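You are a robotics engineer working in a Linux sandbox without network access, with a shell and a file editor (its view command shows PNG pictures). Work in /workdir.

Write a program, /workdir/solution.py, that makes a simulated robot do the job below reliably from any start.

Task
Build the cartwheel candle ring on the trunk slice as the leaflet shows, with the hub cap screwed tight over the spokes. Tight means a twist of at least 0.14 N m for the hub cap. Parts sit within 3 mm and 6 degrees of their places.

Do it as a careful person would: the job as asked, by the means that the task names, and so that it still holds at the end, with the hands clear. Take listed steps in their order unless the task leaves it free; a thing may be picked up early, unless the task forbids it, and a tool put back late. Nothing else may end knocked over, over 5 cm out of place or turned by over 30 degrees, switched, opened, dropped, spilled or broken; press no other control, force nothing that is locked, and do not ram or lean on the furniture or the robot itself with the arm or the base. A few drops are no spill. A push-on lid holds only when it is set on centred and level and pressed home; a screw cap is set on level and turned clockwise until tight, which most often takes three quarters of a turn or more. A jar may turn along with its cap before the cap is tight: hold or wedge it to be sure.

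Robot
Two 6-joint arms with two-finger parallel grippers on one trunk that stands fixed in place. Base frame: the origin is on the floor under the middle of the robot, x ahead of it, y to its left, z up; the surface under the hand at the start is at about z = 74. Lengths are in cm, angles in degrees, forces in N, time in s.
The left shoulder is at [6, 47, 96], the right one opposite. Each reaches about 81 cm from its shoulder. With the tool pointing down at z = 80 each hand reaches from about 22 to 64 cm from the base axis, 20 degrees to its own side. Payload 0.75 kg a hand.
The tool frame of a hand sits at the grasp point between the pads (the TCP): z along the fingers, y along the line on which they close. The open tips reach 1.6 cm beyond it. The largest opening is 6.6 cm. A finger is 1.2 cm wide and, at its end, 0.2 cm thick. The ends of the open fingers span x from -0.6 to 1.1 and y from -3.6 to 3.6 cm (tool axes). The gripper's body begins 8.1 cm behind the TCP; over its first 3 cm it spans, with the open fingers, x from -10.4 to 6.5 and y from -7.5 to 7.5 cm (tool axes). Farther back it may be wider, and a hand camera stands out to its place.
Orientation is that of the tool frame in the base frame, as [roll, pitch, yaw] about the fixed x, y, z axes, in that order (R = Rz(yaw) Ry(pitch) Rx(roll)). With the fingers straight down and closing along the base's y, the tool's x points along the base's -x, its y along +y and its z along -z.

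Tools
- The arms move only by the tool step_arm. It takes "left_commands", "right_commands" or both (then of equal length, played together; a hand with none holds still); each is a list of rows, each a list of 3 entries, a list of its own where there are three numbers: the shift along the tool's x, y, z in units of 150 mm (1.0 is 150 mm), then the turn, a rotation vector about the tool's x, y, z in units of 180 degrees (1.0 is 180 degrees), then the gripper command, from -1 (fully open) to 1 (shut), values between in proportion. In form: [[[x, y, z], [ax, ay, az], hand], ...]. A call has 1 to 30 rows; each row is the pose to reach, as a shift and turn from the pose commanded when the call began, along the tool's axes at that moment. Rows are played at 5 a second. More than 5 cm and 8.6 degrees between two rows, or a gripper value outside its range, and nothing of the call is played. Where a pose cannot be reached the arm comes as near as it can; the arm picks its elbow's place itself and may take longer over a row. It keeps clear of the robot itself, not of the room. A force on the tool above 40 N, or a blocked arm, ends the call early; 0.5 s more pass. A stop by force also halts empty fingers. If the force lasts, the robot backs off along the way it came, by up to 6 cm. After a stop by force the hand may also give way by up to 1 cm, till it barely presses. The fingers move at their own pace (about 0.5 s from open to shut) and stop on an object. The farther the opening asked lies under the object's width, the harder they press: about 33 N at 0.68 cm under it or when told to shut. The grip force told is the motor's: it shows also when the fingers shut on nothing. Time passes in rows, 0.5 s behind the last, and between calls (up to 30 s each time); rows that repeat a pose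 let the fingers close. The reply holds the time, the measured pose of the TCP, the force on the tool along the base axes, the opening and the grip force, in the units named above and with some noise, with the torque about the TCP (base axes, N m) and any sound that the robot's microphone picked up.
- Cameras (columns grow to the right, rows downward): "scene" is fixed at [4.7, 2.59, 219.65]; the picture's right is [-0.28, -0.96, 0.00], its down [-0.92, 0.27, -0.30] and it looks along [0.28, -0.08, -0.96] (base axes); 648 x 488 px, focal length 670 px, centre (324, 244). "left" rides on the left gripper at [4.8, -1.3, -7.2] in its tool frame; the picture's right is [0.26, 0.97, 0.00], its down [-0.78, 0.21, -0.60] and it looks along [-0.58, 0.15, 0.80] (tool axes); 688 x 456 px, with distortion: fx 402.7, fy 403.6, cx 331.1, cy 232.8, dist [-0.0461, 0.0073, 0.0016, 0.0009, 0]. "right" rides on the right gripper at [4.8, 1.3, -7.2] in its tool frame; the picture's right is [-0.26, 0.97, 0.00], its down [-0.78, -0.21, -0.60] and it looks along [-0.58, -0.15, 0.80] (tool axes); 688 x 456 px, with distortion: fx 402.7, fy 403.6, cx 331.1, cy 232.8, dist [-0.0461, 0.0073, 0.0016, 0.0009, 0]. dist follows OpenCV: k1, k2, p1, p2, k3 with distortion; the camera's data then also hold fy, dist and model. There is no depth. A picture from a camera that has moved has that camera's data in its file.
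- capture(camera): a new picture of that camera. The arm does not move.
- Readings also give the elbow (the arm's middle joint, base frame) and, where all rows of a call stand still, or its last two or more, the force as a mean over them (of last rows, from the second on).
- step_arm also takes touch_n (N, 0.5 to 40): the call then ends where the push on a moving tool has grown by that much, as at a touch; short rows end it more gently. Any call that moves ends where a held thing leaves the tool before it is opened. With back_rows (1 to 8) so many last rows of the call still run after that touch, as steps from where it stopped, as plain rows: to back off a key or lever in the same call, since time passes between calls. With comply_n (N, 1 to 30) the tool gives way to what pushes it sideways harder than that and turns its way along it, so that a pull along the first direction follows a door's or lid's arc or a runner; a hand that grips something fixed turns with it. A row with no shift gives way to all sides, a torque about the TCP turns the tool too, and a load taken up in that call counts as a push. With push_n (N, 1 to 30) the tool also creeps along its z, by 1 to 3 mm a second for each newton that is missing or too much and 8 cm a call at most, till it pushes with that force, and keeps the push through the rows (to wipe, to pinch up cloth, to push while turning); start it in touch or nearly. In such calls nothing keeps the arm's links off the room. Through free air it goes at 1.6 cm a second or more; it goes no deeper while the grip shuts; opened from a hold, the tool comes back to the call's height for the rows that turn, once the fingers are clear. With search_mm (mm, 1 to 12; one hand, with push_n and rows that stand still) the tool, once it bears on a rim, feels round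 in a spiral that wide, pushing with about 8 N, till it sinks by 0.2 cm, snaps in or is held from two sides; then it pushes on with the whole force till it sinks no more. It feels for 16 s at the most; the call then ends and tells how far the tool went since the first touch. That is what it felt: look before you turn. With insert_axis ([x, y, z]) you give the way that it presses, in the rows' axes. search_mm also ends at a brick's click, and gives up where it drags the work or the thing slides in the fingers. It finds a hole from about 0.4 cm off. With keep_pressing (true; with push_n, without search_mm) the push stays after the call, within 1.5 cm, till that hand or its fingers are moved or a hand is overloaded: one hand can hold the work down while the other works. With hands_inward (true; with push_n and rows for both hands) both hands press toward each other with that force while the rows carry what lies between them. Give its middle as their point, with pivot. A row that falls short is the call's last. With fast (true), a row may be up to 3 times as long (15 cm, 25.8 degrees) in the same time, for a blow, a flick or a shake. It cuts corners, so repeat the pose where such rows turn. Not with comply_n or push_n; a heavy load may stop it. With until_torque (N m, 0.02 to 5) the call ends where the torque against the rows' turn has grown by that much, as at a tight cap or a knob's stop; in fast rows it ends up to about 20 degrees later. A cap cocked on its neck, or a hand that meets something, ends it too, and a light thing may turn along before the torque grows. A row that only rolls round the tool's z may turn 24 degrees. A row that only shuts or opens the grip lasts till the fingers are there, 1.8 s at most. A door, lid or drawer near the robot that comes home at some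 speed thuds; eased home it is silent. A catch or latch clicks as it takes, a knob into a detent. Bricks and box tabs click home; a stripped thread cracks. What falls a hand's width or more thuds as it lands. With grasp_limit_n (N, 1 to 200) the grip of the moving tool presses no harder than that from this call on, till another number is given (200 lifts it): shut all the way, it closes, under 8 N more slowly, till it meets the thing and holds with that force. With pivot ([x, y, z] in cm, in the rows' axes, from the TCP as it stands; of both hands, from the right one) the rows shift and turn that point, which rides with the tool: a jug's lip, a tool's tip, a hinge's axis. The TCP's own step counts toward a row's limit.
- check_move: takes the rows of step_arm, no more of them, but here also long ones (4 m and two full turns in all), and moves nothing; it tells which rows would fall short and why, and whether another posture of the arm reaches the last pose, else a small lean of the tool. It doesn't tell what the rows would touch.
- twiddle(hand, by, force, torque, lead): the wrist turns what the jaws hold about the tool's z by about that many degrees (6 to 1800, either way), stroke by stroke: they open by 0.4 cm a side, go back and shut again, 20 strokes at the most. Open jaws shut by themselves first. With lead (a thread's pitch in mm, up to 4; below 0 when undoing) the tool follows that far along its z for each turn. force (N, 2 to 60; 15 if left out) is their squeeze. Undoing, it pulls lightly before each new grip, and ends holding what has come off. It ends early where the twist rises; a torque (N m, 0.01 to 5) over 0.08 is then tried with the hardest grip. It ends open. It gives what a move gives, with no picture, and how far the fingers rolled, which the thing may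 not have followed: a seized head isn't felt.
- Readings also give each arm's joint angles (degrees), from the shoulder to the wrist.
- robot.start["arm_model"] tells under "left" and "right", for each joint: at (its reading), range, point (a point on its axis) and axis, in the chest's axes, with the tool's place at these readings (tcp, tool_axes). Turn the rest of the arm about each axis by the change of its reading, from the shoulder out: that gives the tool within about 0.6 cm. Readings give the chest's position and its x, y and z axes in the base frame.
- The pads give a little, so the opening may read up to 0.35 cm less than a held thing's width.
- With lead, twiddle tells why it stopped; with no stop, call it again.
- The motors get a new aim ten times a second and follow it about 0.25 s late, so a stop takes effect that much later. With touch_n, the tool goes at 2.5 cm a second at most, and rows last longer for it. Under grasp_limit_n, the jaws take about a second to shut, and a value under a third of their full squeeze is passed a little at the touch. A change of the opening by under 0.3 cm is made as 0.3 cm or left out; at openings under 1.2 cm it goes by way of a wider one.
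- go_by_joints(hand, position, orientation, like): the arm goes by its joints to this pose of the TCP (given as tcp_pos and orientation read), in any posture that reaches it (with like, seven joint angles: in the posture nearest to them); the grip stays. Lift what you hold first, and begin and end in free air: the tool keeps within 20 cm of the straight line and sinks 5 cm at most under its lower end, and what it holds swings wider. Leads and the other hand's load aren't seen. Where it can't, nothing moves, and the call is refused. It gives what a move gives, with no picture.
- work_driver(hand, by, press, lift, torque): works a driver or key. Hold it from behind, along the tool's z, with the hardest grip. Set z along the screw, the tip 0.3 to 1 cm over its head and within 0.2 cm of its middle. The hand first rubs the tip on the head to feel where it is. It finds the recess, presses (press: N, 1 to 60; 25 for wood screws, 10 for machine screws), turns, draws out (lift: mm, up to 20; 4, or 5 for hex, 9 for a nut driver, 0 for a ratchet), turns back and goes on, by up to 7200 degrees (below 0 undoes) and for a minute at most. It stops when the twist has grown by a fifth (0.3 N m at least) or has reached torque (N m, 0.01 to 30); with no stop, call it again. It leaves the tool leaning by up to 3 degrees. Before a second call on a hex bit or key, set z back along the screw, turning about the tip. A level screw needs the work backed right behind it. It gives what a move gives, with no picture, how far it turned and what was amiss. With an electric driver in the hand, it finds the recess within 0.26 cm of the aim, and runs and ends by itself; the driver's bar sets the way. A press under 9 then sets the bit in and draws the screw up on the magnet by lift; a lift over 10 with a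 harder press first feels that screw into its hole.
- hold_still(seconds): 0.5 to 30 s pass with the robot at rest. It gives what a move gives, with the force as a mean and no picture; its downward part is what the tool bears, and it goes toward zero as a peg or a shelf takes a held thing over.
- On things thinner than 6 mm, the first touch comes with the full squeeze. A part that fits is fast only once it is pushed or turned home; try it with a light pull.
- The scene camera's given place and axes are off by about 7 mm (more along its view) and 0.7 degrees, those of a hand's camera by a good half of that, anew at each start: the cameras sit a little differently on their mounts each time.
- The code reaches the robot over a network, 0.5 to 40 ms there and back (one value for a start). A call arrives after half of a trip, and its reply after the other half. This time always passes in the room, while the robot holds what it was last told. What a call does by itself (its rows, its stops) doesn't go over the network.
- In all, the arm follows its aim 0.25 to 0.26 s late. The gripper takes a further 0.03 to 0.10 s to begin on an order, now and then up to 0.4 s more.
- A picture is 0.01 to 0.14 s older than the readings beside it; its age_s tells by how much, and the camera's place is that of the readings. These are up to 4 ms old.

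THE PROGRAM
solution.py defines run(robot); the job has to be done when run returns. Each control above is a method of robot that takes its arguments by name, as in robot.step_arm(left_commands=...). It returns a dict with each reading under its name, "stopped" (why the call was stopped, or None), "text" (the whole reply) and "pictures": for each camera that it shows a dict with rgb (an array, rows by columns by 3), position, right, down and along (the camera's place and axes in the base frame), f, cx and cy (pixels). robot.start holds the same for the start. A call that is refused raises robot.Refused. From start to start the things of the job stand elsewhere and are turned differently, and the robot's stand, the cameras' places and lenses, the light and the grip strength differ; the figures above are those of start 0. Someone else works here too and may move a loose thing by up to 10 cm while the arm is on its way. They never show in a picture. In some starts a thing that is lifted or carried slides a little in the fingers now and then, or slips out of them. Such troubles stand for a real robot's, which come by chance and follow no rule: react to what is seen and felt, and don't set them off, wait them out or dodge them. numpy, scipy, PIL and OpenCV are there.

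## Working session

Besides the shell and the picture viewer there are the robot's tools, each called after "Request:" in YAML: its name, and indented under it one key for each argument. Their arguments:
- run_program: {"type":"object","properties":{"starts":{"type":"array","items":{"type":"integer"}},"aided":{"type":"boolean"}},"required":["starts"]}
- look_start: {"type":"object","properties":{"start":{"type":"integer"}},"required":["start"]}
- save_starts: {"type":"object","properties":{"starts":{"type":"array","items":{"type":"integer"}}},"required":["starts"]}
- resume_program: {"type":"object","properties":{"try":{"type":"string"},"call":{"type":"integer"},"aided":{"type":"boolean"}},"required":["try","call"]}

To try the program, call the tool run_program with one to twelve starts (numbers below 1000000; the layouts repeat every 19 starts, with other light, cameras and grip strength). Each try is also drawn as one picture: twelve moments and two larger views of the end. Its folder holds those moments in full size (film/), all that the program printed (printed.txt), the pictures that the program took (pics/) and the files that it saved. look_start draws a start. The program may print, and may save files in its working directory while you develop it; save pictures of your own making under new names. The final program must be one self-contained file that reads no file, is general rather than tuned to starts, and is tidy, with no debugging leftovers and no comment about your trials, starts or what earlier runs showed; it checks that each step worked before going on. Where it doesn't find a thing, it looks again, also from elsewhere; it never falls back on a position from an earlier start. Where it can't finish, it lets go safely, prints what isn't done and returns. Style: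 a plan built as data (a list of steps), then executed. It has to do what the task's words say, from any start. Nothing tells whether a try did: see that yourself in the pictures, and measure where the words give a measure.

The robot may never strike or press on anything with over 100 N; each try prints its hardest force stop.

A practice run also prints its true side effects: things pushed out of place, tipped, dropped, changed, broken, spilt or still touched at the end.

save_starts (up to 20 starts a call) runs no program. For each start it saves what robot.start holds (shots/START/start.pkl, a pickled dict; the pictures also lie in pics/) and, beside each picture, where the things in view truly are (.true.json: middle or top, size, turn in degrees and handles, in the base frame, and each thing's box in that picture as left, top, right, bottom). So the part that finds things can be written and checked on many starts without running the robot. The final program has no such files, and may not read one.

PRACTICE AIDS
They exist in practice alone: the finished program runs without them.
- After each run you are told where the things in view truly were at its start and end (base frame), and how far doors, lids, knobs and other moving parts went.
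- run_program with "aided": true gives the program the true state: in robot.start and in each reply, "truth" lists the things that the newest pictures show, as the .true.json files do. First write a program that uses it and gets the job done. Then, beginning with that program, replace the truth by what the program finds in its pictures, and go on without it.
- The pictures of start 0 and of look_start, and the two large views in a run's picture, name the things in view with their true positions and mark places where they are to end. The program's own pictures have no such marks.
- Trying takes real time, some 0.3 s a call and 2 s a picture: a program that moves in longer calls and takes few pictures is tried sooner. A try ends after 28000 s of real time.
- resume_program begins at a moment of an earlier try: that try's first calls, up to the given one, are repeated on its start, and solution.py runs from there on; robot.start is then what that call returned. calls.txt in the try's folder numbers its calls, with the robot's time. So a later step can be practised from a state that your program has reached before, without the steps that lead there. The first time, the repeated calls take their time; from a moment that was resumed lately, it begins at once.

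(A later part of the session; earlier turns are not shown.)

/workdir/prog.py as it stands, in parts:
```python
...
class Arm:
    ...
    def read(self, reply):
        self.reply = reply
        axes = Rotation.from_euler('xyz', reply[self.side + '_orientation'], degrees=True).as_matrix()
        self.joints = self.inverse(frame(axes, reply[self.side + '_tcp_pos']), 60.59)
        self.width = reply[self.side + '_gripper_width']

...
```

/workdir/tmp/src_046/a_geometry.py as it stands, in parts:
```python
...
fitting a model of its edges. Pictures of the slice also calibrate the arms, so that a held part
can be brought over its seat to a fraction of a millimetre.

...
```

```bash
cd /workdir && sed -n 980,1440p prog.py
```

```text
    @staticmethod
    def parking(arm):
        return frame(downward(0), (37, 42 * arm.outward, 105))

    def drive(self, arm, route, **options):
        if not arm.go(route, **options):
            raise Failure(f'the {arm.side} arm was stopped: {arm.stop}')
        if arm.load and arm.width < EMPTY:
            raise Failure(f'the {arm.load.shape.name} has slipped out')

    def ways(self, arm, goal):
        """Routes to joint angles: ever higher ones, then such that turn the wrist out in the open."""
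        solve, ends = self.calibration.solver(arm), (self.hand(arm), self.calibration.hand(arm, goal))
        clearing = solve(frame(downward(0), (42, 28 * arm.outward, self.table + 24)))
        for detour, rise in itertools.product((False, True), (0, 2, 4, 6, 8, 10, 12, 15, 18, 22, 27)):
            height = min(end[2, 3] for end in ends) + rise
            first, last = [solve(shift(z=max(height - end[2, 3], 0)) @ end) for end in ends]
            yield [first] + [np.r_[clearing[:5], end[5]] for end in (first, last) if detour] + [last]

    def travel(self, arm, goal):
        """Goes to joint angles on the first route that stays clear of everything, and above the candles."""
        balls, obstacles = self.balls(arm), self.obstacles()
        for way in self.ways(arm, goal):
            poses = [self.calibration.hand(arm, joints) for start, end in zip(way, way[1:])
                     for joints in np.linspace(start, end, 3 + int(abs(end - start).max() / 3))]
            least = min(1.2, self.room([poses[0], poses[-1]], balls, []) - 0.3)
            if self.room(poses, balls, obstacles, floor=CANDLE.height + 0.5 - least) > least > -1:
                break
        else:
            raise Failure(f'no free way for the {arm.side} arm')
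        route = [arm.joints, *way, goal]
        self.drive(arm, [joints for joints, before in zip(route[1:-1], route)
                         if min(abs(joints - before).max(), abs(joints - goal).max()) > 0.5] + [goal])
        if abs(arm.joints - goal).max() > 3:
            arm.jump(arm.aim_for(goal, goal))

    def slide(self, arm, goal, pace=1.0, **options):
        """Moves the tool to a pose along a straight line."""
        solve, start = self.calibration.solver(arm), self.hand(arm)
        step = untwist(inv(start) @ goal)
        parts = np.linspace(0, 1, 2 + int(norm(step[:3]) / 2))[1:]
        self.drive(arm, [solve(start @ twist(part * step)) for part in parts], pace=pace, **options)

    def push_on(self, arm, step, pace):
        """Carries a move on by a step, from the aim and not from the readings: the joints keep their lag."""
        solve, start = self.calibration.solver(arm), self.hand(arm)
        aim = arm.aim + solve(shift(*step) @ start) - solve(start)
        if not arm.play(arm.rows_between(arm.aim, aim, pace) + [aim]):
            raise Failure(f'the {arm.side} arm was stopped: {arm.stop}')

    def viewpoint(self, arm, target, distance, yaw=None, tilt=10.0, above=11.0):
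        """Joint angles at which the camera has a point in clear view, in about the attitude asked."""
        solve, balls, obstacles = self.calibration.solver(arm), self.balls(arm), self.obstacles()
        yaw = bearing(target - arm.shoulder) if yaw is None else yaw
        changes = lattice(np.arange(-180, 180, 15), np.arange(-70, 40, 7), [1, 1.25, 1.55, 1.9])
        costs = abs(changes[:, 0]) / 25 + abs(changes[:, 1]) / 12 + (changes[:, 2] - 1) * 6
        for turn, tip, farther in changes[np.argsort(costs)]:
            axes = downward(yaw + turn, tilt + tip)
            sight = move(inv(arm.fingers), (arm.load.sight if arm.load else BETWEEN_FINGERS) * distance * farther)
            pose = frame(axes, target - axes @ sight)
            if pose[2, 3] > self.table + above and arm.slack(solve(pose)) > 3 \
                    and self.room([pose], balls, obstacles, floor=CANDLE.height - 1) > 2:
                return solve(pose)
        raise NoViewpoint(f'the {arm.side} arm finds no place to look from')

    def look(self, arm, slips=SLIPS):
        """Takes a picture; a held part is measured in it and then masked out."""
        view = arm.snap()
        if arm.load:
            self.measure_load(arm, view, slips)
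            view.hide(arm.load.shape, arm.fingers @ arm.load.pose)
            arm.load = arm.load._replace(sight=view.clearest())
        return view

    def look_at(self, arm, target, distance, **attitude):
        self.use(arm)
        self.travel(arm, self.viewpoint(arm, np.array(target, float), distance, **attitude))
        return self.look(arm)

    # The slice

    def good_enough(self, fit, least):
        """Whether a fit of the wheel will do; the parts on it add many faint edges."""
        return fit.score > np.interp(len(self.seated), [1, 7], least)

    def measure_wheel(self, arm, view, strict=False):
        """Calibrates on the wheel and tells whether it was there; unless strict, a glimpse of its top will do."""
        expected, scope = self.calibration.predict(arm, view.joints)
        wheel = Wheel(self.seated.values())
        if len(view.visible_edges(wheel, expected)) < 45:
            top = move(expected, at_heights(np.vstack([circle(radius, 90) for radius in (10, 12, 14)]), 0))
            return not strict and view.share('table', top) < 0.35 * view.share('seen', top) + 0.01
        fit = view.fit(wheel, expected, 2 * scope + spread(0.1, 0.05, 0.1, 0.4))
        if fit.score < 0.33:
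            fit = max(fit, view.fit(wheel, expected, 2 * scope + spread(1.2, 0.1, 0.2, 4)), key=lambda fit: fit.score)
        if not self.good_enough(fit, LEAST_WHEEL_FIT):
            return False
        self.calibration.update(arm, view.joints, fit)
        return True

    def find_wheel(self, arm):
        """Searches for the slice, wherever it lies and however it is turned."""
        known = self.wheel[:2, 3] if self.wheel[0, 3] else (46, 0)
        for x, y in (known, (44, 14), (44, -14), (60, 0), (50, 30), (50, -30)):
            with suppress(NoViewpoint):
                view = self.look_at(arm, (x, y, self.table), 42, tilt=5, above=24)
                camera = self.calibration.camera(arm, view.joints)
                self.note_leaflet(view, camera)
                for _, place in view.search(SLICE, camera, self.wheel[2, 3], 0.5)[:1]:
                    if self.lock_wheel(arm, self.look_at(arm, place[:3, 3], 34, tilt=5, above=18)):
                        return
        raise Failure('the trunk slice is not to be seen')

    def lock_wheel(self, arm, view):
        """Fits the wheel in rounds; the last tells apart the turns at which the hub looks the same."""
        camera, wheel = self.calibration.camera(arm, view.joints), Wheel(self.seated.values())
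        for _, place in view.search(SLICE, camera, self.wheel[2, 3], 0.5)[:2]:
            pose = inv(camera) @ frame(self.wheel[:3, :3], place[:3, 3])
            for turns, scope in ((range(-60, 60, 10), spread(1.6, 1.2, 2.5, 5)),
                                 (range(-32, 33, 8), spread(0.6, 0.8, 2, 4)),
                                 (range(0, 360, 60), spread(0.1, 0.1, 0.3, 0.5))):
                fit = max((view.fit(wheel, pose @ frame(rz(turn)), scope) for turn in turns),
                          key=lambda fit: fit.support)
                pose = fit.pose
            if self.good_enough(fit, LEAST_LOCK):
                self.calibration.unsettle(5, 10, camera @ pose)
                self.calibration.predict(arm, view.joints)
                self.calibration.update(arm, view.joints, fit)
                return True
        return False

    def check_wheel(self, arm):
        """Measures the wheel from above, and searches for it if it has moved."""
        arm.opening = arm.opening if arm.load else OPEN
        if not self.measure_wheel(arm, self.look_at(arm, self.wheel[:3, 3], 24, tilt=5, above=14)):
            self.find_wheel(arm)

    def calibrate(self, arm):
        """Looks at the slice in several attitudes, and measures the fingers against it."""
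        fingers = []
        for turn, tilt, distance in CALIBRATION_VIEWS:
            self.use(arm)
            target = self.wheel[:3, 3]
            yaw = bearing(target - arm.shoulder) + turn
            self.travel(arm, self.viewpoint(arm, target, distance, yaw, tilt, above=13))
            view = arm.snap(0)
            fingers.append(view.fit(Fingers(arm.width), inv(arm.mount), spread(0.4, 0.45, 0.35, 0.35)))
            arm.fingers = max(fingers, key=lambda fit: fit.support).pose
            view.mask([move(arm.fingers, hull) for hull in Fingers(arm.width).hulls()], 6)
            if not self.measure_wheel(arm, view):
                self.find_wheel(arm)

    # Loose parts

    def survey(self, arm, turn=0):
        for x, y in SURVEYS[arm.side]:
            with suppress(NoViewpoint):
                target = np.array([x, y, self.table])
                view = self.look_at(arm, target, 36, yaw=bearing(target - arm.shoulder) + turn, tilt=12, above=20)
                self.map_table(view.bench('table', self.calibration.camera(arm, view.joints), self.table) > 0.5)
                self.take_stock(arm, view)

    def map_table(self, green):
        self.green |= ndimage.binary_opening(green, iterations=3)
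        patches = ndimage.label(ndimage.binary_dilation(self.green, iterations=2))[0] * self.green
        top = patches == np.bincount(patches[self.green], minlength=1).argmax()
        xs, ys = BENCH[top.sum(1) > 40, 0, 0], BENCH[0, top.sum(0) > 25, 1]
        if self.green.any() and len(xs) and len(ys):
            self.extent = np.array([np.minimum([40, -55], [xs[0], ys[0]]), np.maximum([60, 40], [xs[-1], ys[-1]])])

    def note_leaflet(self, view, camera):
        """Keeps the sighting of the leaflet that shows the most of its sides."""
        for score, place in view.search(LEAFLET, camera, self.table, 0.72)[:1]:
            fit = view.fit(LEAFLET, inv(camera) @ place, np.diag(np.r_[0.7, 2.5, 0.1, np.radians([0.2, 0.2, 2])] ** 2))
            quality = score + fit.information[1, 1] / (fit.information[1, 1] + 1000) * (fit.score > 0.4)
            if not self.leaflet or quality > self.leaflet.quality:
                self.leaflet = Thing(LEAFLET, levelled(camera @ fit.pose), quality)

    def forget_gone(self, view, camera):
        self.loose = [thing for thing in self.loose
                      if view.share('table', move(inv(camera) @ thing.pose, thing.shape.core)) < 0.45]

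    def take_stock(self, arm, view):
        """Forgets the things whose places a view shows bare, and notes those that it shows."""
        camera = self.calibration.camera(arm, view.joints)
        self.forget_gone(view, camera)
        self.note_leaflet(view, camera)
        for shape, least in LEAST_FIT.items():
            for score, place in view.search(shape, camera, self.table, 0.8):
                fit = view.fit(shape, inv(camera) @ place, spread(0.35, 0.2, 0.15, 2.5))
                if fit.score > least:
                    seen = view.share('seen', move(fit.pose, shape.outline()))
                    quality = score * fit.score * seen ** 2 / (20 + norm(fit.pose[:3, 3]))
                    self.note(Thing(shape, levelled(camera @ fit.pose), quality))

    def note(self, thing):
        """Adds a thing, unless it overlaps the slice or one that was seen better."""
        outline = thing.outline()
        rivals = [other for other in self.loose
                  if min(other.gap(outline), thing.gap(other.outline())) < -0.02
                  or norm(other.pose[:2, 3] - thing.pose[:2, 3]) < 1]
        on_slice = norm(outline[:, :2] - self.wheel[:2, 3], axis=1).min() < SLICE.radius - 1.5
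        if not on_slice and all(other.quality < thing.quality for other in rivals):
            self.loose = [other for other in self.loose if other not in rivals] + [thing]

    def note_fallen(self, shape, pose):
        self.loose = [thing for thing in self.loose if norm((thing.pose - pose)[:3, 3]) > 1.5]
        self.loose.append(Thing(shape, pose, np.inf, fallen=True))

    def locate_fallen(self, shape, place, sightings):
        """The pose of an unknown part near a place, however it lies, from several (view, camera)."""
        obstacles, corner = self.obstacles(), np.r_[place[:2] - 20, self.table]
        for (view, camera), (kind, pose) in itertools.product(sightings, obstacles):
            if kind is shape:
                view.hide(kind, inv(camera) @ pose)
        cells = corner + CELL * np.moveaxis(np.indices((100, 100, 32)), 0, -1)
        shown, seen = [sum(view.shows(colour, move(inv(camera), cells.reshape(100, -1, 3)))
                           for view, camera in sightings) for colour in (shape.colour, 'seen')]
        density = (shown / np.maximum(seen, 2)).reshape(cells.shape[:3]) ** 2
        gaps, (x, _, z) = distance_from(obstacles, cells[density > 0], 9), cells[density > 0].T
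        to_rest = np.minimum(gaps, np.where(x > self.extent[0, 0] + 1.5, z - self.table, np.inf))
        density[density > 0] *= (gaps > 0) & (to_rest < shape.height + 2)
        found = [(0.0, None)]
        for _ in range(3):
            fill, pose = fullest_pose(shape, density, corner)
            if fill < LEAST_FILL:
                break
            fits = [self.fit_from_all_sides(shape, guess, sightings) for guess in shape.lookalikes(pose)]
            found += [(fill * score, fitted) for score, fitted in fits if score > LEAST_CLOSE_FIT]
            density[density > 0] *= shape.distance(move(inv(pose), cells[density > 0])) > 1.5
        return max(found, key=lambda fit: fit[0])[1]

    def fit_from_all_sides(self, shape, pose, sightings):
        """Fits a shape in one picture after another; gives its mean score and its pose."""
        scope, scores = spread(0.4, 0.4, 4, 4), []
        for view, camera in sightings * 2:
            others = [(kind, inv(camera) @ other) for kind, other in self.obstacles()]
            fit = view.fit(shape, inv(camera) @ pose, scope + spread(0.08, 0.08, 0.3, 0.3), others)
            if fit.score > LEAST_CLOSE_FIT:
                pose, scope = camera @ fit.pose, inv(inv(scope) + fit.information / 20)
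            scores.append(fit.score)
        return np.mean(scores[len(sightings):]), pose

    def measure_thing(self, arm, view, thing):
        """Refines a thing's pose from close by; fails if it no longer lies where it was seen."""
        camera = self.calibration.camera(arm, view.joints)
        others = [(shape, inv(camera) @ pose) for shape, pose in self.obstacles() if pose is not thing.pose]
        tip, bare = (thing.shape.wobble, 0.6) if thing.fallen else (0.15, 0.2)
        fit = view.fit(thing.shape, inv(camera) @ thing.pose, spread(0.4, 0.25, tip, 2), others)
        if fit.score < LEAST_CLOSE_FIT or view.share('table', move(fit.pose, thing.shape.core)) > bare:
            self.loose.remove(thing)
            raise Failure(f'the {thing.shape.name} has been moved')
        thing.pose = camera @ fit.pose if thing.fallen else levelled(camera @ fit.pose)

    def measure_load(self, arm, view, slips):
        """Measures how the held part sits in the fingers, trusting a small slip more than a large one."""
        shape, pose, _ = arm.load
        pivot, fits = adjoint(inv(pose) @ shift(*PINCH)), []
        for trust, slide, tip, sideways, twirl in slips:
            twirl = min(twirl, shape.twirl)
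            scope = np.diag(np.r_[slide, sideways, slide, np.radians([twirl, tip, twirl])] ** 2)
            fit = view.fit(shape, arm.fingers @ pose, pivot @ scope @ pivot.T)
            fits.append(fit._replace(support=trust * fit.support))
        fit = max(fits, key=lambda fit: fit.support)
        if fit.score < LEAST_CLOSE_FIT:
            raise Failure(f'the {shape.name} is not to be made out in the fingers')
        arm.load = arm.load._replace(pose=inv(arm.fingers) @ fit.pose)


# ---------------------------------------------------------------------------- grasps

# pose: the tool's, in the part's frame, as the fingers come; held: the same once they have shut.
Grasp = namedtuple('Grasp', 'cost opening pose held')
# width and force: of the grip. entry: how far over its seat the part first meets something.
# thread: how far over it the part rests till it is screwed down. play: how far off it may be and
# still go in. reach: from the shoulder, for an easy seat. rest and handy: how it is let go on the
# table, and best how far from the shoulder.
Part = namedtuple('Part', 'shape side width force entry thread play reach turns seats grasps rest handy',
                  defaults=[np.eye(4), 46])
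Transfer = namedtuple('Transfer', 'cost thing turn grasp')


def grasps(opening, tips, tilts, offsets=(0,), yaws=(0,), skews=(0,), pinch=PINCH):
    """Grasps with the fingertips at the height tips, the most upright ones first."""
    found = []
    for tilt, offset, yaw, skew in lattice(tilts, offsets, yaws, skews):
        height = tips + 0.35 * np.cos(np.radians(tilt)) + 0.5 * abs(np.sin(np.radians(tilt)))
        pose, held = [frame(downward(yaw + turn, tilt), rz(yaw) @ [offset, 0, height]) @ shift(*-pinch)
                      for turn in (skew, 0)]
        cost = (tilt / 22) ** 2 + 1.2 * abs(offset - offsets[0]) + (3 + abs(skew) / 10 if skew else 0)
        found += [Grasp(cost + 4 * less, opening + abs(skew) / 25 - less, pose, held) for less in (0, 0.8)]
    return sorted(found, key=lambda grasp: grasp.cost)


TILTS = range(-48, 41, 8)
ALL_ROUND = range(0, 360, 15)
CUPS = [frame(rz(90 + 120 * k)) @ shift(CUP_CIRCLE) for k in range(3)]
RIMS = Part(RIM, 'left', 2.97, 200, 1.75, 0, 0.12, 70, (0,), CUPS, grasps(4.8, 2.6, TILTS, yaws=ALL_ROUND))
SPOKES = Part(SPOKE, 'right', 1.2, 200, 1.22, 0, 0.05, 57.5, (0, 180),
              [frame(rz(60 * k)) @ shift(6.79, 0, SLOT_FLOOR) for k in range(6)],
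              grasps(3.0, 0.2, TILTS, offsets=(-2.2, -1.6, -0.9), skews=(0, -25, 25, -48, 48)))
HUB_CAP = Part(CAP, 'right', 3.2, 200, 1.25, 0.45, 0.06, 58, ALL_ROUND, [shift(z=WHEEL_HEIGHT)],
               grasps(5.2, 0.75, TILTS, pinch=PINCH * [0, 1, 1]))
CANDLES = Part(CANDLE, 'right', 2.2, 25, 1.8, 0, 0.08, 71, ALL_ROUND, [cup @ shift(z=WHEEL_HEIGHT) for cup in CUPS],
               grasps(4.6, 2.4, [*range(-88, 9, 8), *range(48, 89, 8)]))
PARTS = {part.shape: part for part in (RIMS, SPOKES, HUB_CAP, CANDLES)}
# A lying candle may have to be laid crosswise before it can be stood up.
CROSSWISE_CANDLE = CANDLES._replace(rest=frame(rz(90) @ ry(90), (0, -CANDLE.height / 2, CANDLE.radius)))
# A cap on its side is taken across its flange and let go at a slant from which it falls upright.
TIPPED_CAP = HUB_CAP._replace(
    width=5.6, rest=frame(ry(-63), (0, 0, 3.2)), handy=32,
    grasps=grasps(OPEN, -0.1, [*range(-116, -91, 4), *range(92, 117, 4)], pinch=PINCH * [1, 1, 0.4]))
# Tilted fingers reach a little past the stud, which then stands well between the pads.
STUD_GRASPS = [grasp for tilt in range(-56, 17, 8)
               for grasp in grasps(2.6, WHEEL_HEIGHT + 0.15, [tilt], offsets=[-tilt / 80], yaws=ALL_ROUND)]


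def part_of(thing):
    return TIPPED_CAP if thing.shape is CAP and lean_of(thing.pose) > 80 else PARTS[thing.shape]


class Planner(Bench):
    """Chooses parts, grasps and places that an arm can reach and where its gripper has room."""

    def arms_for(self, part):
        return sorted(self.arms.values(), key=lambda arm: arm.side != part.side)

    def lying_about(self, part):
        return [thing for thing in self.loose if thing.shape is part.shape]

    def missing(self, part):
        """Whether fewer parts of a kind are known than there are seats left for them."""
        return len(self.lying_about(part)) < len(self.open_seats(part))

    def open_seats(self, part):
        return [k for k in range(len(part.seats)) if (part.shape, k) not in self.seated]

    def seat_poses(self, part):
        return {k: self.wheel @ part.seats[k] for k in self.open_seats(part)}

    def best_hold(self, arm, part, places, tool, opening, upright=False):
        """The cheapest (cost, key, turn) for having the tool at a part in one of some places."""
        solve, holds = self.calibration.solver(arm), []
        for (key, place), turn in itertools.product(places.items(), part.turns):
            pose = place @ frame(rz(turn)) @ tool
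            joints = solve(pose)
            slack = min(arm.slack(joints), arm.slack(solve(shift(z=part.entry + 2) @ pose)))
            if slack > 2 and not (upright and lean_of(pose) < 176):
                holds.append((max(8 - slack, 0) ** 2 / 12 + abs(joints[5]) / 150 + abs(joints[3]) / 60
                              + norm(place[:2, 3] - self.wheel[:2, 3]) / 25, key, turn, pose))
        balls, obstacles = Fingers(opening).balls(), self.obstacles()
        for cost, key, turn, pose in sorted(holds, key=lambda hold: hold[0]):
            others = [piece for piece in obstacles if piece[1] is not places[key]]
            floor = min(places[key][2, 3] - self.table, 0)
            if self.room([pose, pose @ shift(z=-2), pose @ shift(z=-5)], balls, others, floor) > 0.02:
                return cost, key, turn
        return None

    def best_seat(self, arm, part, tool):
        return self.best_hold(arm, part, self.seat_poses(part), tool, part.width + 1, upright=part is HUB_CAP)

    def best_transfer(self, arm, part, things, destination):
        """The best way to take one of some things so that destination(tool) finds a hold for it."""
        best, places = None, {thing: thing.pose for thing in things}
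        for grasp in part.grasps:
            if best and grasp.cost + 1 > best.cost:
                break
            end = destination(grasp.held)
            start = end and self.best_hold(arm, part, places, grasp.pose, grasp.opening)
            if start and (not best or grasp.cost + start[0] + end[0] < best.cost):
                best = Transfer(grasp.cost + start[0] + end[0], start[1], start[2], grasp)
        return best

    def free_spots(self, part, apart=None, lane=()):
        """Poses on the bare table, handy for a part's arm and off the slice's lane; the best first."""
        shoulder, outline, spots = self.arms[part.side].shoulder[:2], part.shape.outline()[::3], []
        others = [(thing.shape, thing.pose) for thing in self.things() if thing is not apart]
        others += [(SLICE, shift(*place, self.table + 9)) for place in (self.wheel[:2, 3], *lane)]
        low, high = self.extent + [[3, 9], [-3, -3]]
        for place in lattice(np.arange(low[0], high[0], 3.5), np.arange(low[1], high[1], 3.5)):
            reach = norm(place - shoulder)
            for turn in part.shape.turns[::9] if 32 < reach < 60 else ():
                pose = frame(rz(bearing(place - shoulder) + turn), (*place, self.table)) @ part.rest
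                points = move(pose, outline)
                gap = distance_from(others, points, 9).min()
                if gap > 2 and (low < points[:, :2]).all() and (points[:, :2] < high).all():
                    spots.append((abs(reach - part.handy) / 4 - gap, pose))
        return [pose for _, pose in sorted(spots, key=lambda spot: spot[0])]

    def stud_hold(self, arm, goal):
        """A grasp of the stud for pulling the slice to a place, best with a pad squarely behind it."""
        solve, obstacles = self.calibration.solver(arm), self.obstacles()
        way, holds = shift(*goal - self.wheel[:2, 3]), []
        for grasp in STUD_GRASPS:
            ends = [solve(offset @ self.wheel @ grasp.pose) for offset in (np.eye(4), shift(z=2), way)]
            slack = min(map(arm.slack, ends))
            if slack > 0.5:
                along_pads = np.cross(way[:3, 3], (self.wheel @ grasp.pose)[:3, 1])[2] / (norm(way[:3, 3]) + 1e-6)
                holds.append((grasp.cost + max(8 - slack, 0) ** 2 / 12 + abs(ends[0][5]) / 150
                              + 7 * along_pads ** 2, grasp))
        for _, grasp in sorted(holds, key=lambda hold: hold[0]):
            if self.room([self.wheel @ grasp.pose], Fingers(grasp.opening).balls(), obstacles) > 0.02:
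                return grasp
        return None

    def lane(self, goal):
        return np.linspace(self.wheel[:2, 3], goal, 6)

    def gaps_to_slice(self, thing, goal):
        """The gap between a thing and the slice, at stations of the slice's way to a place."""
        return norm(thing.outline()[:, None, :2] - self.lane(goal), axis=2).min(0) - SLICE.radius

    def in_the_way(self, goal):
        """The things that the slice would touch on its way to a place, or come too near to grasp."""
        gaps = {thing: self.gaps_to_slice(thing, goal) for thing in self.loose}
        return [thing for thing, gap in gaps.items() if gap.min() < min(gap[0] - 0.2, 2.8)]

    def may_lie_at(self, goal):
        """Whether a place is no nearer than the slice may come to the table's edge and the robot."""
        return goal[0] >= min(self.wheel[0, 3], max(self.extent[0, 0] + 12, PLATFORM_FRONT + SLICE.radius + 1))

    def hindrances(self, things):
        """The loose things without one of which some arm could grasp one of some things of a kind."""
        part, places, loose, found = part_of(things[0]), {thing: thing.pose for thing in things}, self.loose, []
        for other in loose:
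            if other not in things and min(other.gap(thing.outline()) for thing in things) < 9:
                self.loose = [thing for thing in loose if thing is not other]
                if any(self.best_hold(arm, part, places, grasp.pose, grasp.opening)
                       for arm in self.arms.values() for grasp in part.grasps):
                    found.append(other)
        self.loose = loose
        return found

    def beyond_reach(self, part, step=(0, 0)):
        """How much too far from its arm a part's farthest seat would be if the slice made a step."""
        seats = list(self.seat_poses(part).values()) if part in (RIMS, CANDLES) else [self.wheel]
        return max(norm(seat[:2, 3] + step - self.arms[part.side].shoulder[:2]) for seat in seats) - part.reach

    def best_pull(self, part, fixed):
        """The arm, and the place, clear of some fixed things, for pulling the slice into a part's reach."""
        here, shoulder = self.wheel[:2, 3], self.arms[part.side].shoulder[:2]
        pulls = []
        for step in lattice(np.arange(-20, 0.1), np.arange(-20, 20.1)):
            gain = norm(here - shoulder) - norm(here + step - shoulder)
            if gain > 1.5 and self.may_lie_at(here + step):
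                blockers = self.in_the_way(here + step)
                cost = 3 * max(self.beyond_reach(part, step) + 1.5, 0) + 2 * norm(step) - gain + 4 * len(blockers)
                pulls += [(cost, here + step)] * fixed.isdisjoint(blockers)
        for arm in self.arms_for(part):
            if self.stud_hold(arm, here):
                for _, goal in sorted(pulls, key=lambda pull: pull[0]):
                    if unit(goal - here) @ unit(arm.shoulder[:2] - here) > 0.7 and self.stud_hold(arm, goal):
                        return arm, goal
        raise Failure(f'the slice cannot be brought within reach for a {part.shape.name}')


# ---------------------------------------------------------------------------- handling

# Sideways offsets, in units of a part's play, for one try at a seat after another.
DITHER = np.array([[0, 0], [0, 0], [0, 1], [0, -1], [1.5, 0], [-1.5, 0], [1, 2], [-1, -2], [-1, 2], [1, -2]])
# The hub cap: the opening, the grip and half the wrist's stroke for running it down; two twists in N m.
```

```bash
cd /workdir && sed -n 1440,1940p prog.py
```

```text
# The hub cap: the opening, the grip and half the wrist's stroke for running it down; two twists in N m.
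KNOB_OPENING, KNOB_GRIP, STROKE, SNUG, TIGHT = 5.0, 22, 160, 0.12, 0.2


class Builder(Planner):
    """Takes parts up, sets them down and fits them, and pulls the slice to where it is needed."""

    def __init__(self, robot):
        super().__init__(robot)
        self.handled = None  # The kind of part last handled, and where to look for it if it goes astray.

    def pick(self, arm, part, transfer):
        _, thing, turn, grasp = transfer
        self.use(arm)
        arm.opening, self.handled = grasp.opening, (part, thing.pose[:3, 3])
        view = self.look_at(arm, thing.pose[:3, 3], 25, yaw=yaw_of(thing.pose @ frame(rz(turn)) @ grasp.pose), tilt=5)
        thing.quality /= 2
        self.take_stock(arm, view)
        thing = self.identify(thing)
        over = thing.pose @ frame(rz(turn)) @ grasp.pose @ shift(x=0.8)
        rise = thing.outline()[:, 2].max() + 1.2 - move(over, PINCH)[2]
        self.travel(arm, self.calibration.solver(arm)(over @ shift(z=rise / over[2, 2] - 0.5)))
        self.measure_thing(arm, arm.snap(), thing)
        place = thing.pose @ frame(rz(turn))
        self.slide(arm, place @ grasp.pose)
        self.settle(arm, place @ grasp.pose, 0.12)
        self.loose.remove(thing)
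        gap = untwist(inv(place @ grasp.pose) @ self.hand(arm)) * [1, 0, 1, 0, 1, 0]
        arm.grip(0.0, grasp_limit_n=part.force)
        if not self.holds(arm, part):
            raise Failure(f'the {part.shape.name} is not in the fingers')
        arm.load = Load(part.shape, inv(grasp.held @ twist(gap)), BETWEEN_FINGERS)
        self.slide(arm, shift(z=2.5) @ self.hand(arm))
        self.look(arm, SLIPS[2:])

    def identify(self, thing):
        """The present record of a thing, turned like the earlier one; fails if it lies elsewhere."""
        part = PARTS[thing.shape]
        for other in self.lying_about(part):
            change = inv(thing.pose) @ other.pose
            turn = bearing(change[:, 0])
            telling = 0 if part.turns is ALL_ROUND else wrap(turn, 360 / len(part.turns))
            if norm(change[:2, 3]) < 1.5 and abs(telling) < 6:
                other.pose = other.pose @ frame(rz(telling - turn))
                return other
        raise Failure(f'the {thing.shape.name} lies elsewhere now')

    @staticmethod
    def holds(arm, part):
        return -0.6 < arm.width - part.width < 0.45

    def settle(self, arm, goal, tolerance, tries=3):
        """Repeats a move till the readings agree with it."""
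        for _ in range(tries):
            gap = untwist(inv(goal) @ self.hand(arm))
            if norm(gap[:3]) < tolerance and norm(gap[3:]) < tolerance / 8:
                return
            self.slide(arm, goal)

    def release(self, arm, width):
        """Eases the arm, opens the fingers and draws them off along their own length."""
        self.drive(arm, [arm.joints])
        arm.load = None
        if arm.width > EMPTY:
            arm.grip(width + 1)
        self.slide(arm, shift(z=1) @ self.hand(arm) @ shift(z=-4.5), pace=1.5)

    def set_down(self, arm, spots=None):
        """Stands the held part on the first of some spots that is free and in reach, or lets go just over it."""
        part, _ = self.handled
        for drop, spot in itertools.product((0, 0.4, 1, 2, 4), spots or self.free_spots(part)):
            hold = self.best_hold(arm, part, {0: shift(z=drop) @ spot}, inv(arm.load.pose), part.width + 1)
            thing = Thing(part.shape, spot @ frame(rz(hold[2])) if hold else spot, fallen=lean_of(spot) > 45)
            if not hold or any(other.gap(thing.outline()) < 1.5 for other in self.loose):
                continue
            self.travel(arm, self.calibration.solver(arm)(shift(z=CANDLE.height + 2) @ thing.pose @ inv(arm.load.pose)))
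            with suppress(Failure):
                self.look(arm)
            for height in (0.8, -0.3):
                self.slide(arm, shift(z=drop + height) @ thing.pose @ inv(arm.load.pose), pace=height + 0.8)
            self.handled = part, spot[:3, 3]
            self.release(arm, part.width)
            if part is not TIPPED_CAP:
                self.loose.append(thing)
            self.take_stock(arm, self.look_at(arm, spot[:3, 3], 26))
            return
        raise Failure(f'there is no spot for the {part.shape.name}')

    def move_to(self, part, things, spots):
        """Moves one of some things to one of some spots, with whichever arm can; tells whether one could."""
        for arm in self.arms_for(part):
            near = sorted(spots, key=lambda spot: max(norm(spot[:2, 3] - arm.shoulder[:2]), 60))
            places = dict(enumerate(near[:200 // len(part.turns)]))
            transfer = self.best_transfer(arm, part, things,
                                          lambda tool: self.best_hold(arm, part, places, tool, part.width + 1))
            if transfer:
                self.pick(arm, part, transfer)
                self.set_down(arm, near)
                return True
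        return False

    def take_for_seat(self, part, things, dearest=np.inf, arm=None):
        """Picks up one of some things in such a way that it can go into a seat; tells whether it could."""
        arm = arm or self.arms[part.side]
        transfer = self.best_transfer(arm, part, things, lambda tool: self.best_seat(arm, part, tool))
        if transfer and transfer.cost < dearest:
            self.pick(arm, part, transfer)
            return True
        return False

    def move_aside(self, things, lane=()):
        return any(self.move_to(part_of(thing), [thing], self.free_spots(part_of(thing), thing, lane))
                   for thing in sorted(things, key=lambda thing: -thing.shape.height))

    def pull_slice(self, part, fixed=frozenset()):
        """Pulls the slice a stride nearer to a part's arm, or first uses up or moves what lies in the way."""
        arm, goal = self.best_pull(part, fixed)
        blockers, lane = self.in_the_way(goal), self.lane(goal)
        if blockers:
            if not (self.take_for_seat(part, [thing for thing in blockers if thing.shape is part.shape], dearest=6)
                    or self.move_aside(blockers, lane)
                    or self.move_aside(self.hindrances(blockers[:1]), lane)):
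                self.pull_slice(part, fixed.union(blockers))
        else:
            self.drag(arm, goal)

    def make_room(self, things):
        """Draws the slice away from one of some things that lies right beside it; tells whether it could."""
        here = self.wheel[:2, 3]
        crowded = [thing for thing in things if -1.5 < self.gaps_to_slice(thing, here)[0] < 2.5]
        for turn, thing, arm in itertools.product((0, 25, -25, 50, -50), crowded, self.arms.values()):
            goal = here + 4 * rz(bearing(here - thing.pose[:2, 3]) + turn)[:2, 0]
            if self.may_lie_at(goal) and not self.in_the_way(goal) and self.stud_hold(arm, goal) \
                    and abs(unit(goal - here) @ unit(arm.shoulder[:2] - here)) > 0.7:
                self.drag(arm, goal)
                return True
        return False

    def drag(self, arm, goal):
        """Takes the slice by its stud and draws it a stride toward a place."""
        grasp = self.stud_hold(arm, goal)
        self.use(arm)
        arm.opening = grasp.opening
        self.travel(arm, self.calibration.solver(arm)(self.wheel @ grasp.pose @ shift(z=-5)))
        before = self.wheel[:2, 3]
        if not self.measure_wheel(arm, arm.snap()) or norm(self.wheel[:2, 3] - before) > 1:
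            raise Failure('the slice has been moved')
        self.slide(arm, self.wheel @ grasp.pose)
        self.settle(arm, self.wheel @ grasp.pose, 0.1)
        arm.grip(0.0, grasp_limit_n=200)
        self.haul(arm, goal - self.wheel[:2, 3])
        self.release(arm, 1.4)
        self.check_wheel(arm)

    def haul(self, arm, way):
        """Drags the slice by its stud, no farther at a time than the stud can creep between the pads.

        The aim runs ahead by as much as the arm gives under the drag, which is most across its reach.
        """
        start, direction = self.hand(arm), unit(way)
        radial = unit(start[:2, 3] - arm.shoulder[:2])
        stride = min(norm(way), 2.6 / max(abs(direction @ [-start[1, 1], start[0, 1]]), 0.35))
        lead = 6 * direction - 5 * (direction @ radial) * radial
        with suppress(Failure):
            self.slide(arm, shift(*stride * direction + lead, -0.5) @ start)
        moved = (self.hand(arm) - start)[:2, 3] if arm.width > EMPTY else stride * direction / 2
        self.calibration.unsettle(1, 4, shift(*moved) @ self.wheel)

    def misfit(self, arm, seat):
        """How far each foot of the held part lies off its place in a seat, in the seat's frame."""
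        feet = arm.load.shape.feet
        return move(inv(self.wheel @ seat) @ self.hand(arm) @ arm.load.pose, feet) - feet

    def inspect(self, arm, part, seat, strict=False):
        """Measures the held part and the wheel; where the wheel hardly shows, it is checked from above."""
        if not self.measure_wheel(arm, self.look(arm), strict):
            joints, before = arm.joints, self.wheel
            self.check_wheel(arm)
            if norm((self.wheel - before)[:2, 3]) > 0.6:
                return False
            self.travel(arm, joints)
        if arm.slack(self.calibration.solver(arm)(self.over_seat(arm, seat, 0, 0, part.entry))) < 0.5:
            raise Failure(f'the {part.shape.name} has slipped too far to reach its seat')
        return True

    def over_seat(self, arm, seat, *offset):
        return self.wheel @ seat @ shift(*offset) @ inv(arm.load.pose)

    def lower(self, arm, part, seat, offset):
        """Aims the held part at a seat and presses it down; tells whether it went in."""
        def height():
            return self.misfit(arm, seat)[:, 2].max()

        for leeway in (1.5, 2, 3):
            self.slide(arm, self.over_seat(arm, seat, *offset, part.entry + 0.4), pace=0.2)
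            miss = self.misfit(arm, seat)[:, :2] - offset
            if abs(miss).max() < leeway * part.play or leeway == 3:
                break
            self.slide(arm, self.over_seat(arm, seat, *offset, part.entry + 1.2))
        self.push_on(arm, (self.wheel @ seat)[:3, :3] @ [*-miss.mean(0) / 2, part.entry - 0.55 - height()], 0.2)
        with suppress(Failure):
            self.look(arm)
        if height() > part.entry - 0.2:
            return False
        for _ in range(2):
            self.push_on(arm, (0, 0, -0.25 - height()), 0.4)
            if height() < 0.25 or part is HUB_CAP:
                return True
        with suppress(Failure):
            self.look(arm)
        return height() < 0.4 * part.entry

    def insert(self, arm, part, seat):
        """Brings the held part into a seat, aiming anew where it lands on the edge; False if the slice has moved."""
        self.travel(arm, self.calibration.solver(arm)(self.over_seat(arm, seat, 0, 0, part.entry + 1.8)))
        if not self.inspect(arm, part, seat, strict=True):
            return False
        for offset in DITHER * part.play:
            self.slide(arm, self.over_seat(arm, seat, *offset, part.entry + 1.1))
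            if not self.inspect(arm, part, seat):
                return False
            if self.lower(arm, part, seat, offset):
                return True
        raise Failure(f'the {part.shape.name} does not go into its seat')

    def take_knob(self, arm, height, force):
        """Grips the cap's knob with the wrist turned far back and the axis of its roll on the stud."""
        def over(height, roll):
            spindle = self.wheel @ frame(downward(0), (0, 0, WHEEL_HEIGHT + height))
            return np.r_[self.calibration.solver(arm)(spindle @ inv(self.calibration.spindle(arm)))[:5], roll]

        if norm((self.hand(arm) - self.wheel)[:3, 3]) > 7:
            arm.opening = KNOB_OPENING
            self.travel(arm, over(6, -STROKE))
        else:
            self.drive(arm, [arm.joints])
            arm.grip(KNOB_OPENING)
            self.drive(arm, [over(3.9, arm.joints[5])])
            arm.roll(-STROKE, 22)
        view, before = arm.snap(), self.wheel
        view.hide(CAP, inv(self.calibration.camera(arm, view.joints)) @ self.wheel @ self.seated[CAP, 0][1])
        if not self.measure_wheel(arm, view) or norm((self.wheel - before)[:2, 3]) > 1:
            raise Failure('the slice has been moved')
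        self.drive(arm, [over(height, -STROKE)], pace=0.4)
        arm.grip(0.0, grasp_limit_n=force)
        if not self.holds(arm, HUB_CAP):
            raise Failure('the knob of the hub cap is not in the fingers')

    def is_seated(self, arm, shape, seat):
        """Whether a look from some side shows a part in a seat; one that has snagged is noted as fallen."""
        arm.opening, shown = OPEN, False
        others = [(kind, pose) for kind, pose in Wheel(self.seated.values()).pieces if norm((pose - seat)[:3, 3]) > 1]
        yaw = bearing((self.wheel @ seat)[:, 0]) if shape.snags else yaw_of(self.hand(arm))
        for turn in (0, -80, 80):
            target = move(self.wheel @ seat, np.array([0, 0, shape.height / 2]))
            view = self.look_at(arm, target, 19, yaw=yaw + turn, tilt=5)
            if not self.measure_wheel(arm, view):
                self.check_wheel(arm)
                continue
            wheel = inv(self.calibration.camera(arm, view.joints)) @ self.wheel
            for snag, patch in shape.snags:
                if view.share(shape.colour, move(wheel @ seat, patch)) > 0.6:
                    self.note_fallen(shape, self.wheel @ seat @ snag)
                    return False
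            fit = view.fit(shape, wheel @ seat, spread(0.1, 0.2, 1.5, 1),
                           [(kind, wheel @ pose) for kind, pose in others])
            gap = untwist(inv(wheel @ seat) @ fit.pose)
            shown |= (view.filled(shape, wheel @ seat) and fit.score > LEAST_CLOSE_FIT
                      and norm(gap[:3]) < shape.doubt and np.degrees(norm(gap[3:5])) < 4)
            if shown and not shape.snags:
                break
        return shown

    def make_handy(self, part, things):
        """Moves a thing to where it can be taken with a grasp that suits a seat; tells whether it could."""
        arm = self.arms[part.side]
        grasp = next((grasp for grasp in part.grasps if self.best_seat(arm, part, grasp.held)), None)
        if not grasp:
            return False
        spots = (spot for spot in self.free_spots(part, things[0] if len(things) == 1 else None)
                 if self.best_hold(arm, part, {0: spot}, grasp.held, grasp.opening))
        return self.move_to(part, things, list(itertools.islice(spots, 100)))

    def hunt(self, arm, part, place):
        """Looks from three sides for a part that has gone astray near a place, even into a seat."""
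        target, sightings = np.r_[place[:2], self.table + 3], []
        arm.opening = OPEN
        for turn in (0, -75, 75):
            with suppress(NoViewpoint):
                view = self.look_at(arm, target, 30, yaw=bearing(target - arm.shoulder) + turn, tilt=-5, above=16)
                self.measure_wheel(arm, view)
                self.take_stock(arm, view)
                sightings.append((view, self.calibration.camera(arm, view.joints)))
        for view, camera in sightings:
            self.forget_gone(view, camera)
        for index in self.open_seats(part):
            seat = part.seats[index] @ shift(z=part.thread)
            if any(view.filled(part.shape, inv(camera) @ self.wheel @ seat) for view, camera in sightings) \
                    and self.is_seated(arm, part.shape, seat):
                self.seated[part.shape, index] = part.shape, seat
        pose = self.locate_fallen(part.shape, target, sightings) if self.missing(part) and sightings else None
        if pose is not None:
            self.note_fallen(part.shape, pose)

    def seek(self, part):
        """Looks for a part all over the table, and then for a fallen one on the wheel and elsewhere."""
        arms, count = self.arms_for(part), len(self.seated)
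        searches = [(self.survey, arms[0], 40), (self.hunt, arms[0], part, self.wheel[:3, 3]),
                    (self.survey, arms[1], 40)]
        searches += [(self.hunt, arm, part, spot) for arm in arms for spot in SURVEYS[arm.side]]
        for search, *arguments in searches:
            search(*arguments)
            if self.lying_about(part) or len(self.seated) > count:
                return
        raise Hopeless(f'no {part.shape.name} is to be found')

    def finds_another(self, part, things):
        """Where only fallen parts of a kind are known, looks over the table and tells whether more are there."""
        if all(thing.fallen for thing in things):
            self.survey(self.arms[part.side], 40)
        return self.lying_about(part) != things

    def pick_up_fallen(self, part, thing):
        """Takes a fallen thing for a seat, stands it on the table, or first turns a lying candle crosswise."""
        if thing.shape is part.shape and any(self.take_for_seat(part, [thing], arm=arm) for arm in self.arms_for(part)):
            return True
        return self.move_aside([thing]) or thing.shape is CANDLE and self.move_to(
            CROSSWISE_CANDLE, [thing], self.free_spots(CROSSWISE_CANDLE, thing))

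    def fetch(self, part):
        """Takes up a part so that it can go into a seat, or else does one thing to that end."""
        things = self.lying_about(part)
        if any(self.pick_up_fallen(part, thing) for thing in self.loose if thing.fallen):
            return
        if not things:
            self.seek(part)
        elif self.beyond_reach(part) > 0:
            if not (part is RIMS and len(things) > 1 and self.take_for_seat(part, things, dearest=6)):
                self.pull_slice(part)
        elif not (self.take_for_seat(part, things) or self.make_handy(part, things)
                  or self.finds_another(part, things) or self.move_aside(self.hindrances(things))
                  or self.make_room(things)):
            self.pull_slice(part)

    def advance(self, part):
        """Does the next thing toward having one more part of a kind in its seat."""
        arm = self.active
        if not arm.load:
            return self.fetch(part)
        hold = self.best_seat(arm, part, inv(arm.load.pose))
        if not hold:
            return self.set_down(arm)
        _, index, turn = hold
        seat = part.seats[index] @ frame(rz(turn))
        if not self.insert(arm, part, seat):
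            return
        self.handled = part, (self.wheel @ seat)[:3, 3]
        self.release(arm, part.width)
        seat = seat @ shift(z=part.thread)
        if not self.is_seated(arm, part.shape, seat):
            raise Failure(f'the {part.shape.name} does not sit right')
        self.seated[part.shape, index] = part.shape, seat

    def clear_hand(self):
        """Brings the working hand up clear, and stands a part that it still holds on the table."""
        arm = self.active
        if arm.load and arm.width < EMPTY:
            self.handled, arm.load = (PARTS[arm.load.shape], self.hand(arm)[:3, 3]), None
        if not arm.load:
            arm.grip(max(arm.width + 1, 3))
        if self.hand(arm)[2, 3] < self.table + 14:
            self.slide(arm, shift(z=3) @ self.hand(arm) @ shift(z=-2))
        if arm.load:
            with suppress(Failure):
                self.check_wheel(arm)
            self.set_down(arm)

    def recover(self):
        self.clear_hand()
        if self.wheel[0, 3]:
            self.check_wheel(self.active)
        if self.handled:
            part, place = self.handled
            for place in [place] + [self.wheel[:3, 3]] * int(norm((place - self.wheel[:3, 3])[:2]) > 10):
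                if self.missing(part):
                    self.hunt(self.active, part, place)

    def give_up(self):
        """Lets go and draws the arm clear; what cannot be set down properly is lowered till it touches."""
        arm = self.active
        with suppress(Failure):
            self.clear_hand()
        if arm.load:
            with suppress(Failure):
                self.slide(arm, shift(z=self.table - self.hand(arm)[2, 3]) @ self.hand(arm), touch_n=10)
            with suppress(Failure):
                self.release(arm, arm.width)
        with suppress(Failure):
            self.park(arm)

    # The steps of the plan

    def prepare(self):
        for side in ('right', 'left'):
            self.arms[side].jump(self.arms[side].inverse(self.parking(self.arms[side])))
        self.find_wheel(self.arms['left'])
        for side in ('left', 'right'):
            self.calibrate(self.arms[side])

    def find_parts(self):
        for side in ('right', 'left'):
            self.survey(self.arms[side])

    def fit(self, part, count):
        """Goes on till so many parts of a kind sit in their seats."""
        for _ in range(24):
            if len(part.seats) - len(self.open_seats(part)) >= count:
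                return
            self.advance(part)
        raise Hopeless(f'no {part.shape.name} can be brought to its seat')

    def tighten(self):
        """Turns the cap down stroke by stroke, till it is snug and then resists a slow turn as well."""
        arm, snug = self.arms[HUB_CAP.side], False
        self.use(arm)
        for _ in range(12):
            self.take_knob(arm, *((2.6, 200) if snug else (3.05, KNOB_GRIP)))
            if not snug:
                snug = not arm.roll(STROKE, 12, until_torque=SNUG)
            elif arm.roll(40 - STROKE, 1.5, until_torque=TIGHT):
                snug = False
            elif self.holds(arm, HUB_CAP):
                self.release(arm, HUB_CAP.width)
                if self.is_seated(arm, CAP, HUB_CAP.seats[0]):
                    self.seated[CAP, 0] = CAP, HUB_CAP.seats[0]
                    return
        raise Failure('the hub cap does not get tight on its seat')

    def finish(self):
        """Looks once more at the candles, which alone are not held down, and draws the hand clear."""
        for key in [key for key in self.seated if key[0] is CANDLE]:
            if not self.is_seated(self.active, *self.seated[key]):
                del self.seated[key]
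        self.fit(CANDLES, len(CANDLES.seats))
        self.park(self.active)


# ---------------------------------------------------------------------------- the plan

Step = namedtuple('Step', 'title action arguments')
ATTEMPTS = 10


def fitting(part):
    return [Step(f'fit {part.shape.name} {count} of {len(part.seats)}', Builder.fit, (part, count))
            for count in range(1, len(part.seats) + 1)]


PLAN = [Step('find the trunk slice', Builder.prepare, ()),
        Step('find the parts', Builder.find_parts, ()),
        *fitting(RIMS),
        *fitting(SPOKES),
        *fitting(HUB_CAP),
        Step('tighten the hub cap', Builder.tighten, ()),
        *fitting(CANDLES),
        Step('check the candles', Builder.finish, ())]


def carry_out(builder, step):
    """Tries a step till it works, putting things in order after each failure; tells whether it did."""
    for attempt in range(ATTEMPTS):
        try:
            if attempt:
                builder.recover()
            step.action(builder, *step.arguments)
            return True
        except (Failure, np.linalg.LinAlgError) as failure:
            print(f'{step.title}: {failure}')
            if isinstance(failure, Hopeless):
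                break
    return False


def execute(builder, plan):
    for index, step in enumerate(plan):
        if not carry_out(builder, step):
            builder.give_up()
            print('not done:', ', '.join(step.title for step in plan[index:]))
            return
    print('the candle ring is built')


def run(robot):
    execute(Builder(robot), PLAN)
```

```bash
cd /workdir && sed -i 's/can be brought over its seat to a fraction of a millimetre\./can be brought over its seat to about a millimetre./' src/a_geometry.py && python3 build.py final && python3 - <<'E'
import ast,re,collections
s=open('/workdir/solution.py').read()
t=ast.parse(s)
names=set()
for n in ast.walk(t):
    if isinstance(n,(ast.FunctionDef,ast.ClassDef)): names.add(n.name)
for n in t.body:
    if isinstance(n,ast.Assign):
        for x in ast.walk(n.targets[0]):
            if isinstance(x,ast.Name): names.add(x.id)
for n in ast.walk(t):
    if isinstance(n,ast.ClassDef):
        for m in n.body:
            if isinstance(m,ast.Assign):
                for x in ast.walk(m.targets[0]):
                    if isinstance(x,ast.Name): names.add(x.id)
    if isinstance(n,ast.Attribute) and isinstance(n.ctx,ast.Store): names.add(n.attr)
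print([n for n in sorted(names) if len(re.findall(r'\b'+n+r'\b',s))<2])
print(re.findall(r'open\(|import os|pickle|truth|debug|TODO',s))
E
head -8 solution.py; cp solution.py tmp/final_047.py; md5sum solution.py
```

```text
['run']
[]
"""Builds the cartwheel candle ring on the trunk slice, in the order of the leaflet.

Every part is found in the pictures of the hand cameras, by its colour, and then measured by
fitting a model of its edges. Pictures of the slice also calibrate the arms, so that a held part
can be brought over its seat to about a millimetre.

Lengths are in cm and angles in degrees, but for the radians in twists. Poses are 4 x 4 matrices.
"""
1c4d7050befe1f1cd70b8096fe27125a  solution.py
```

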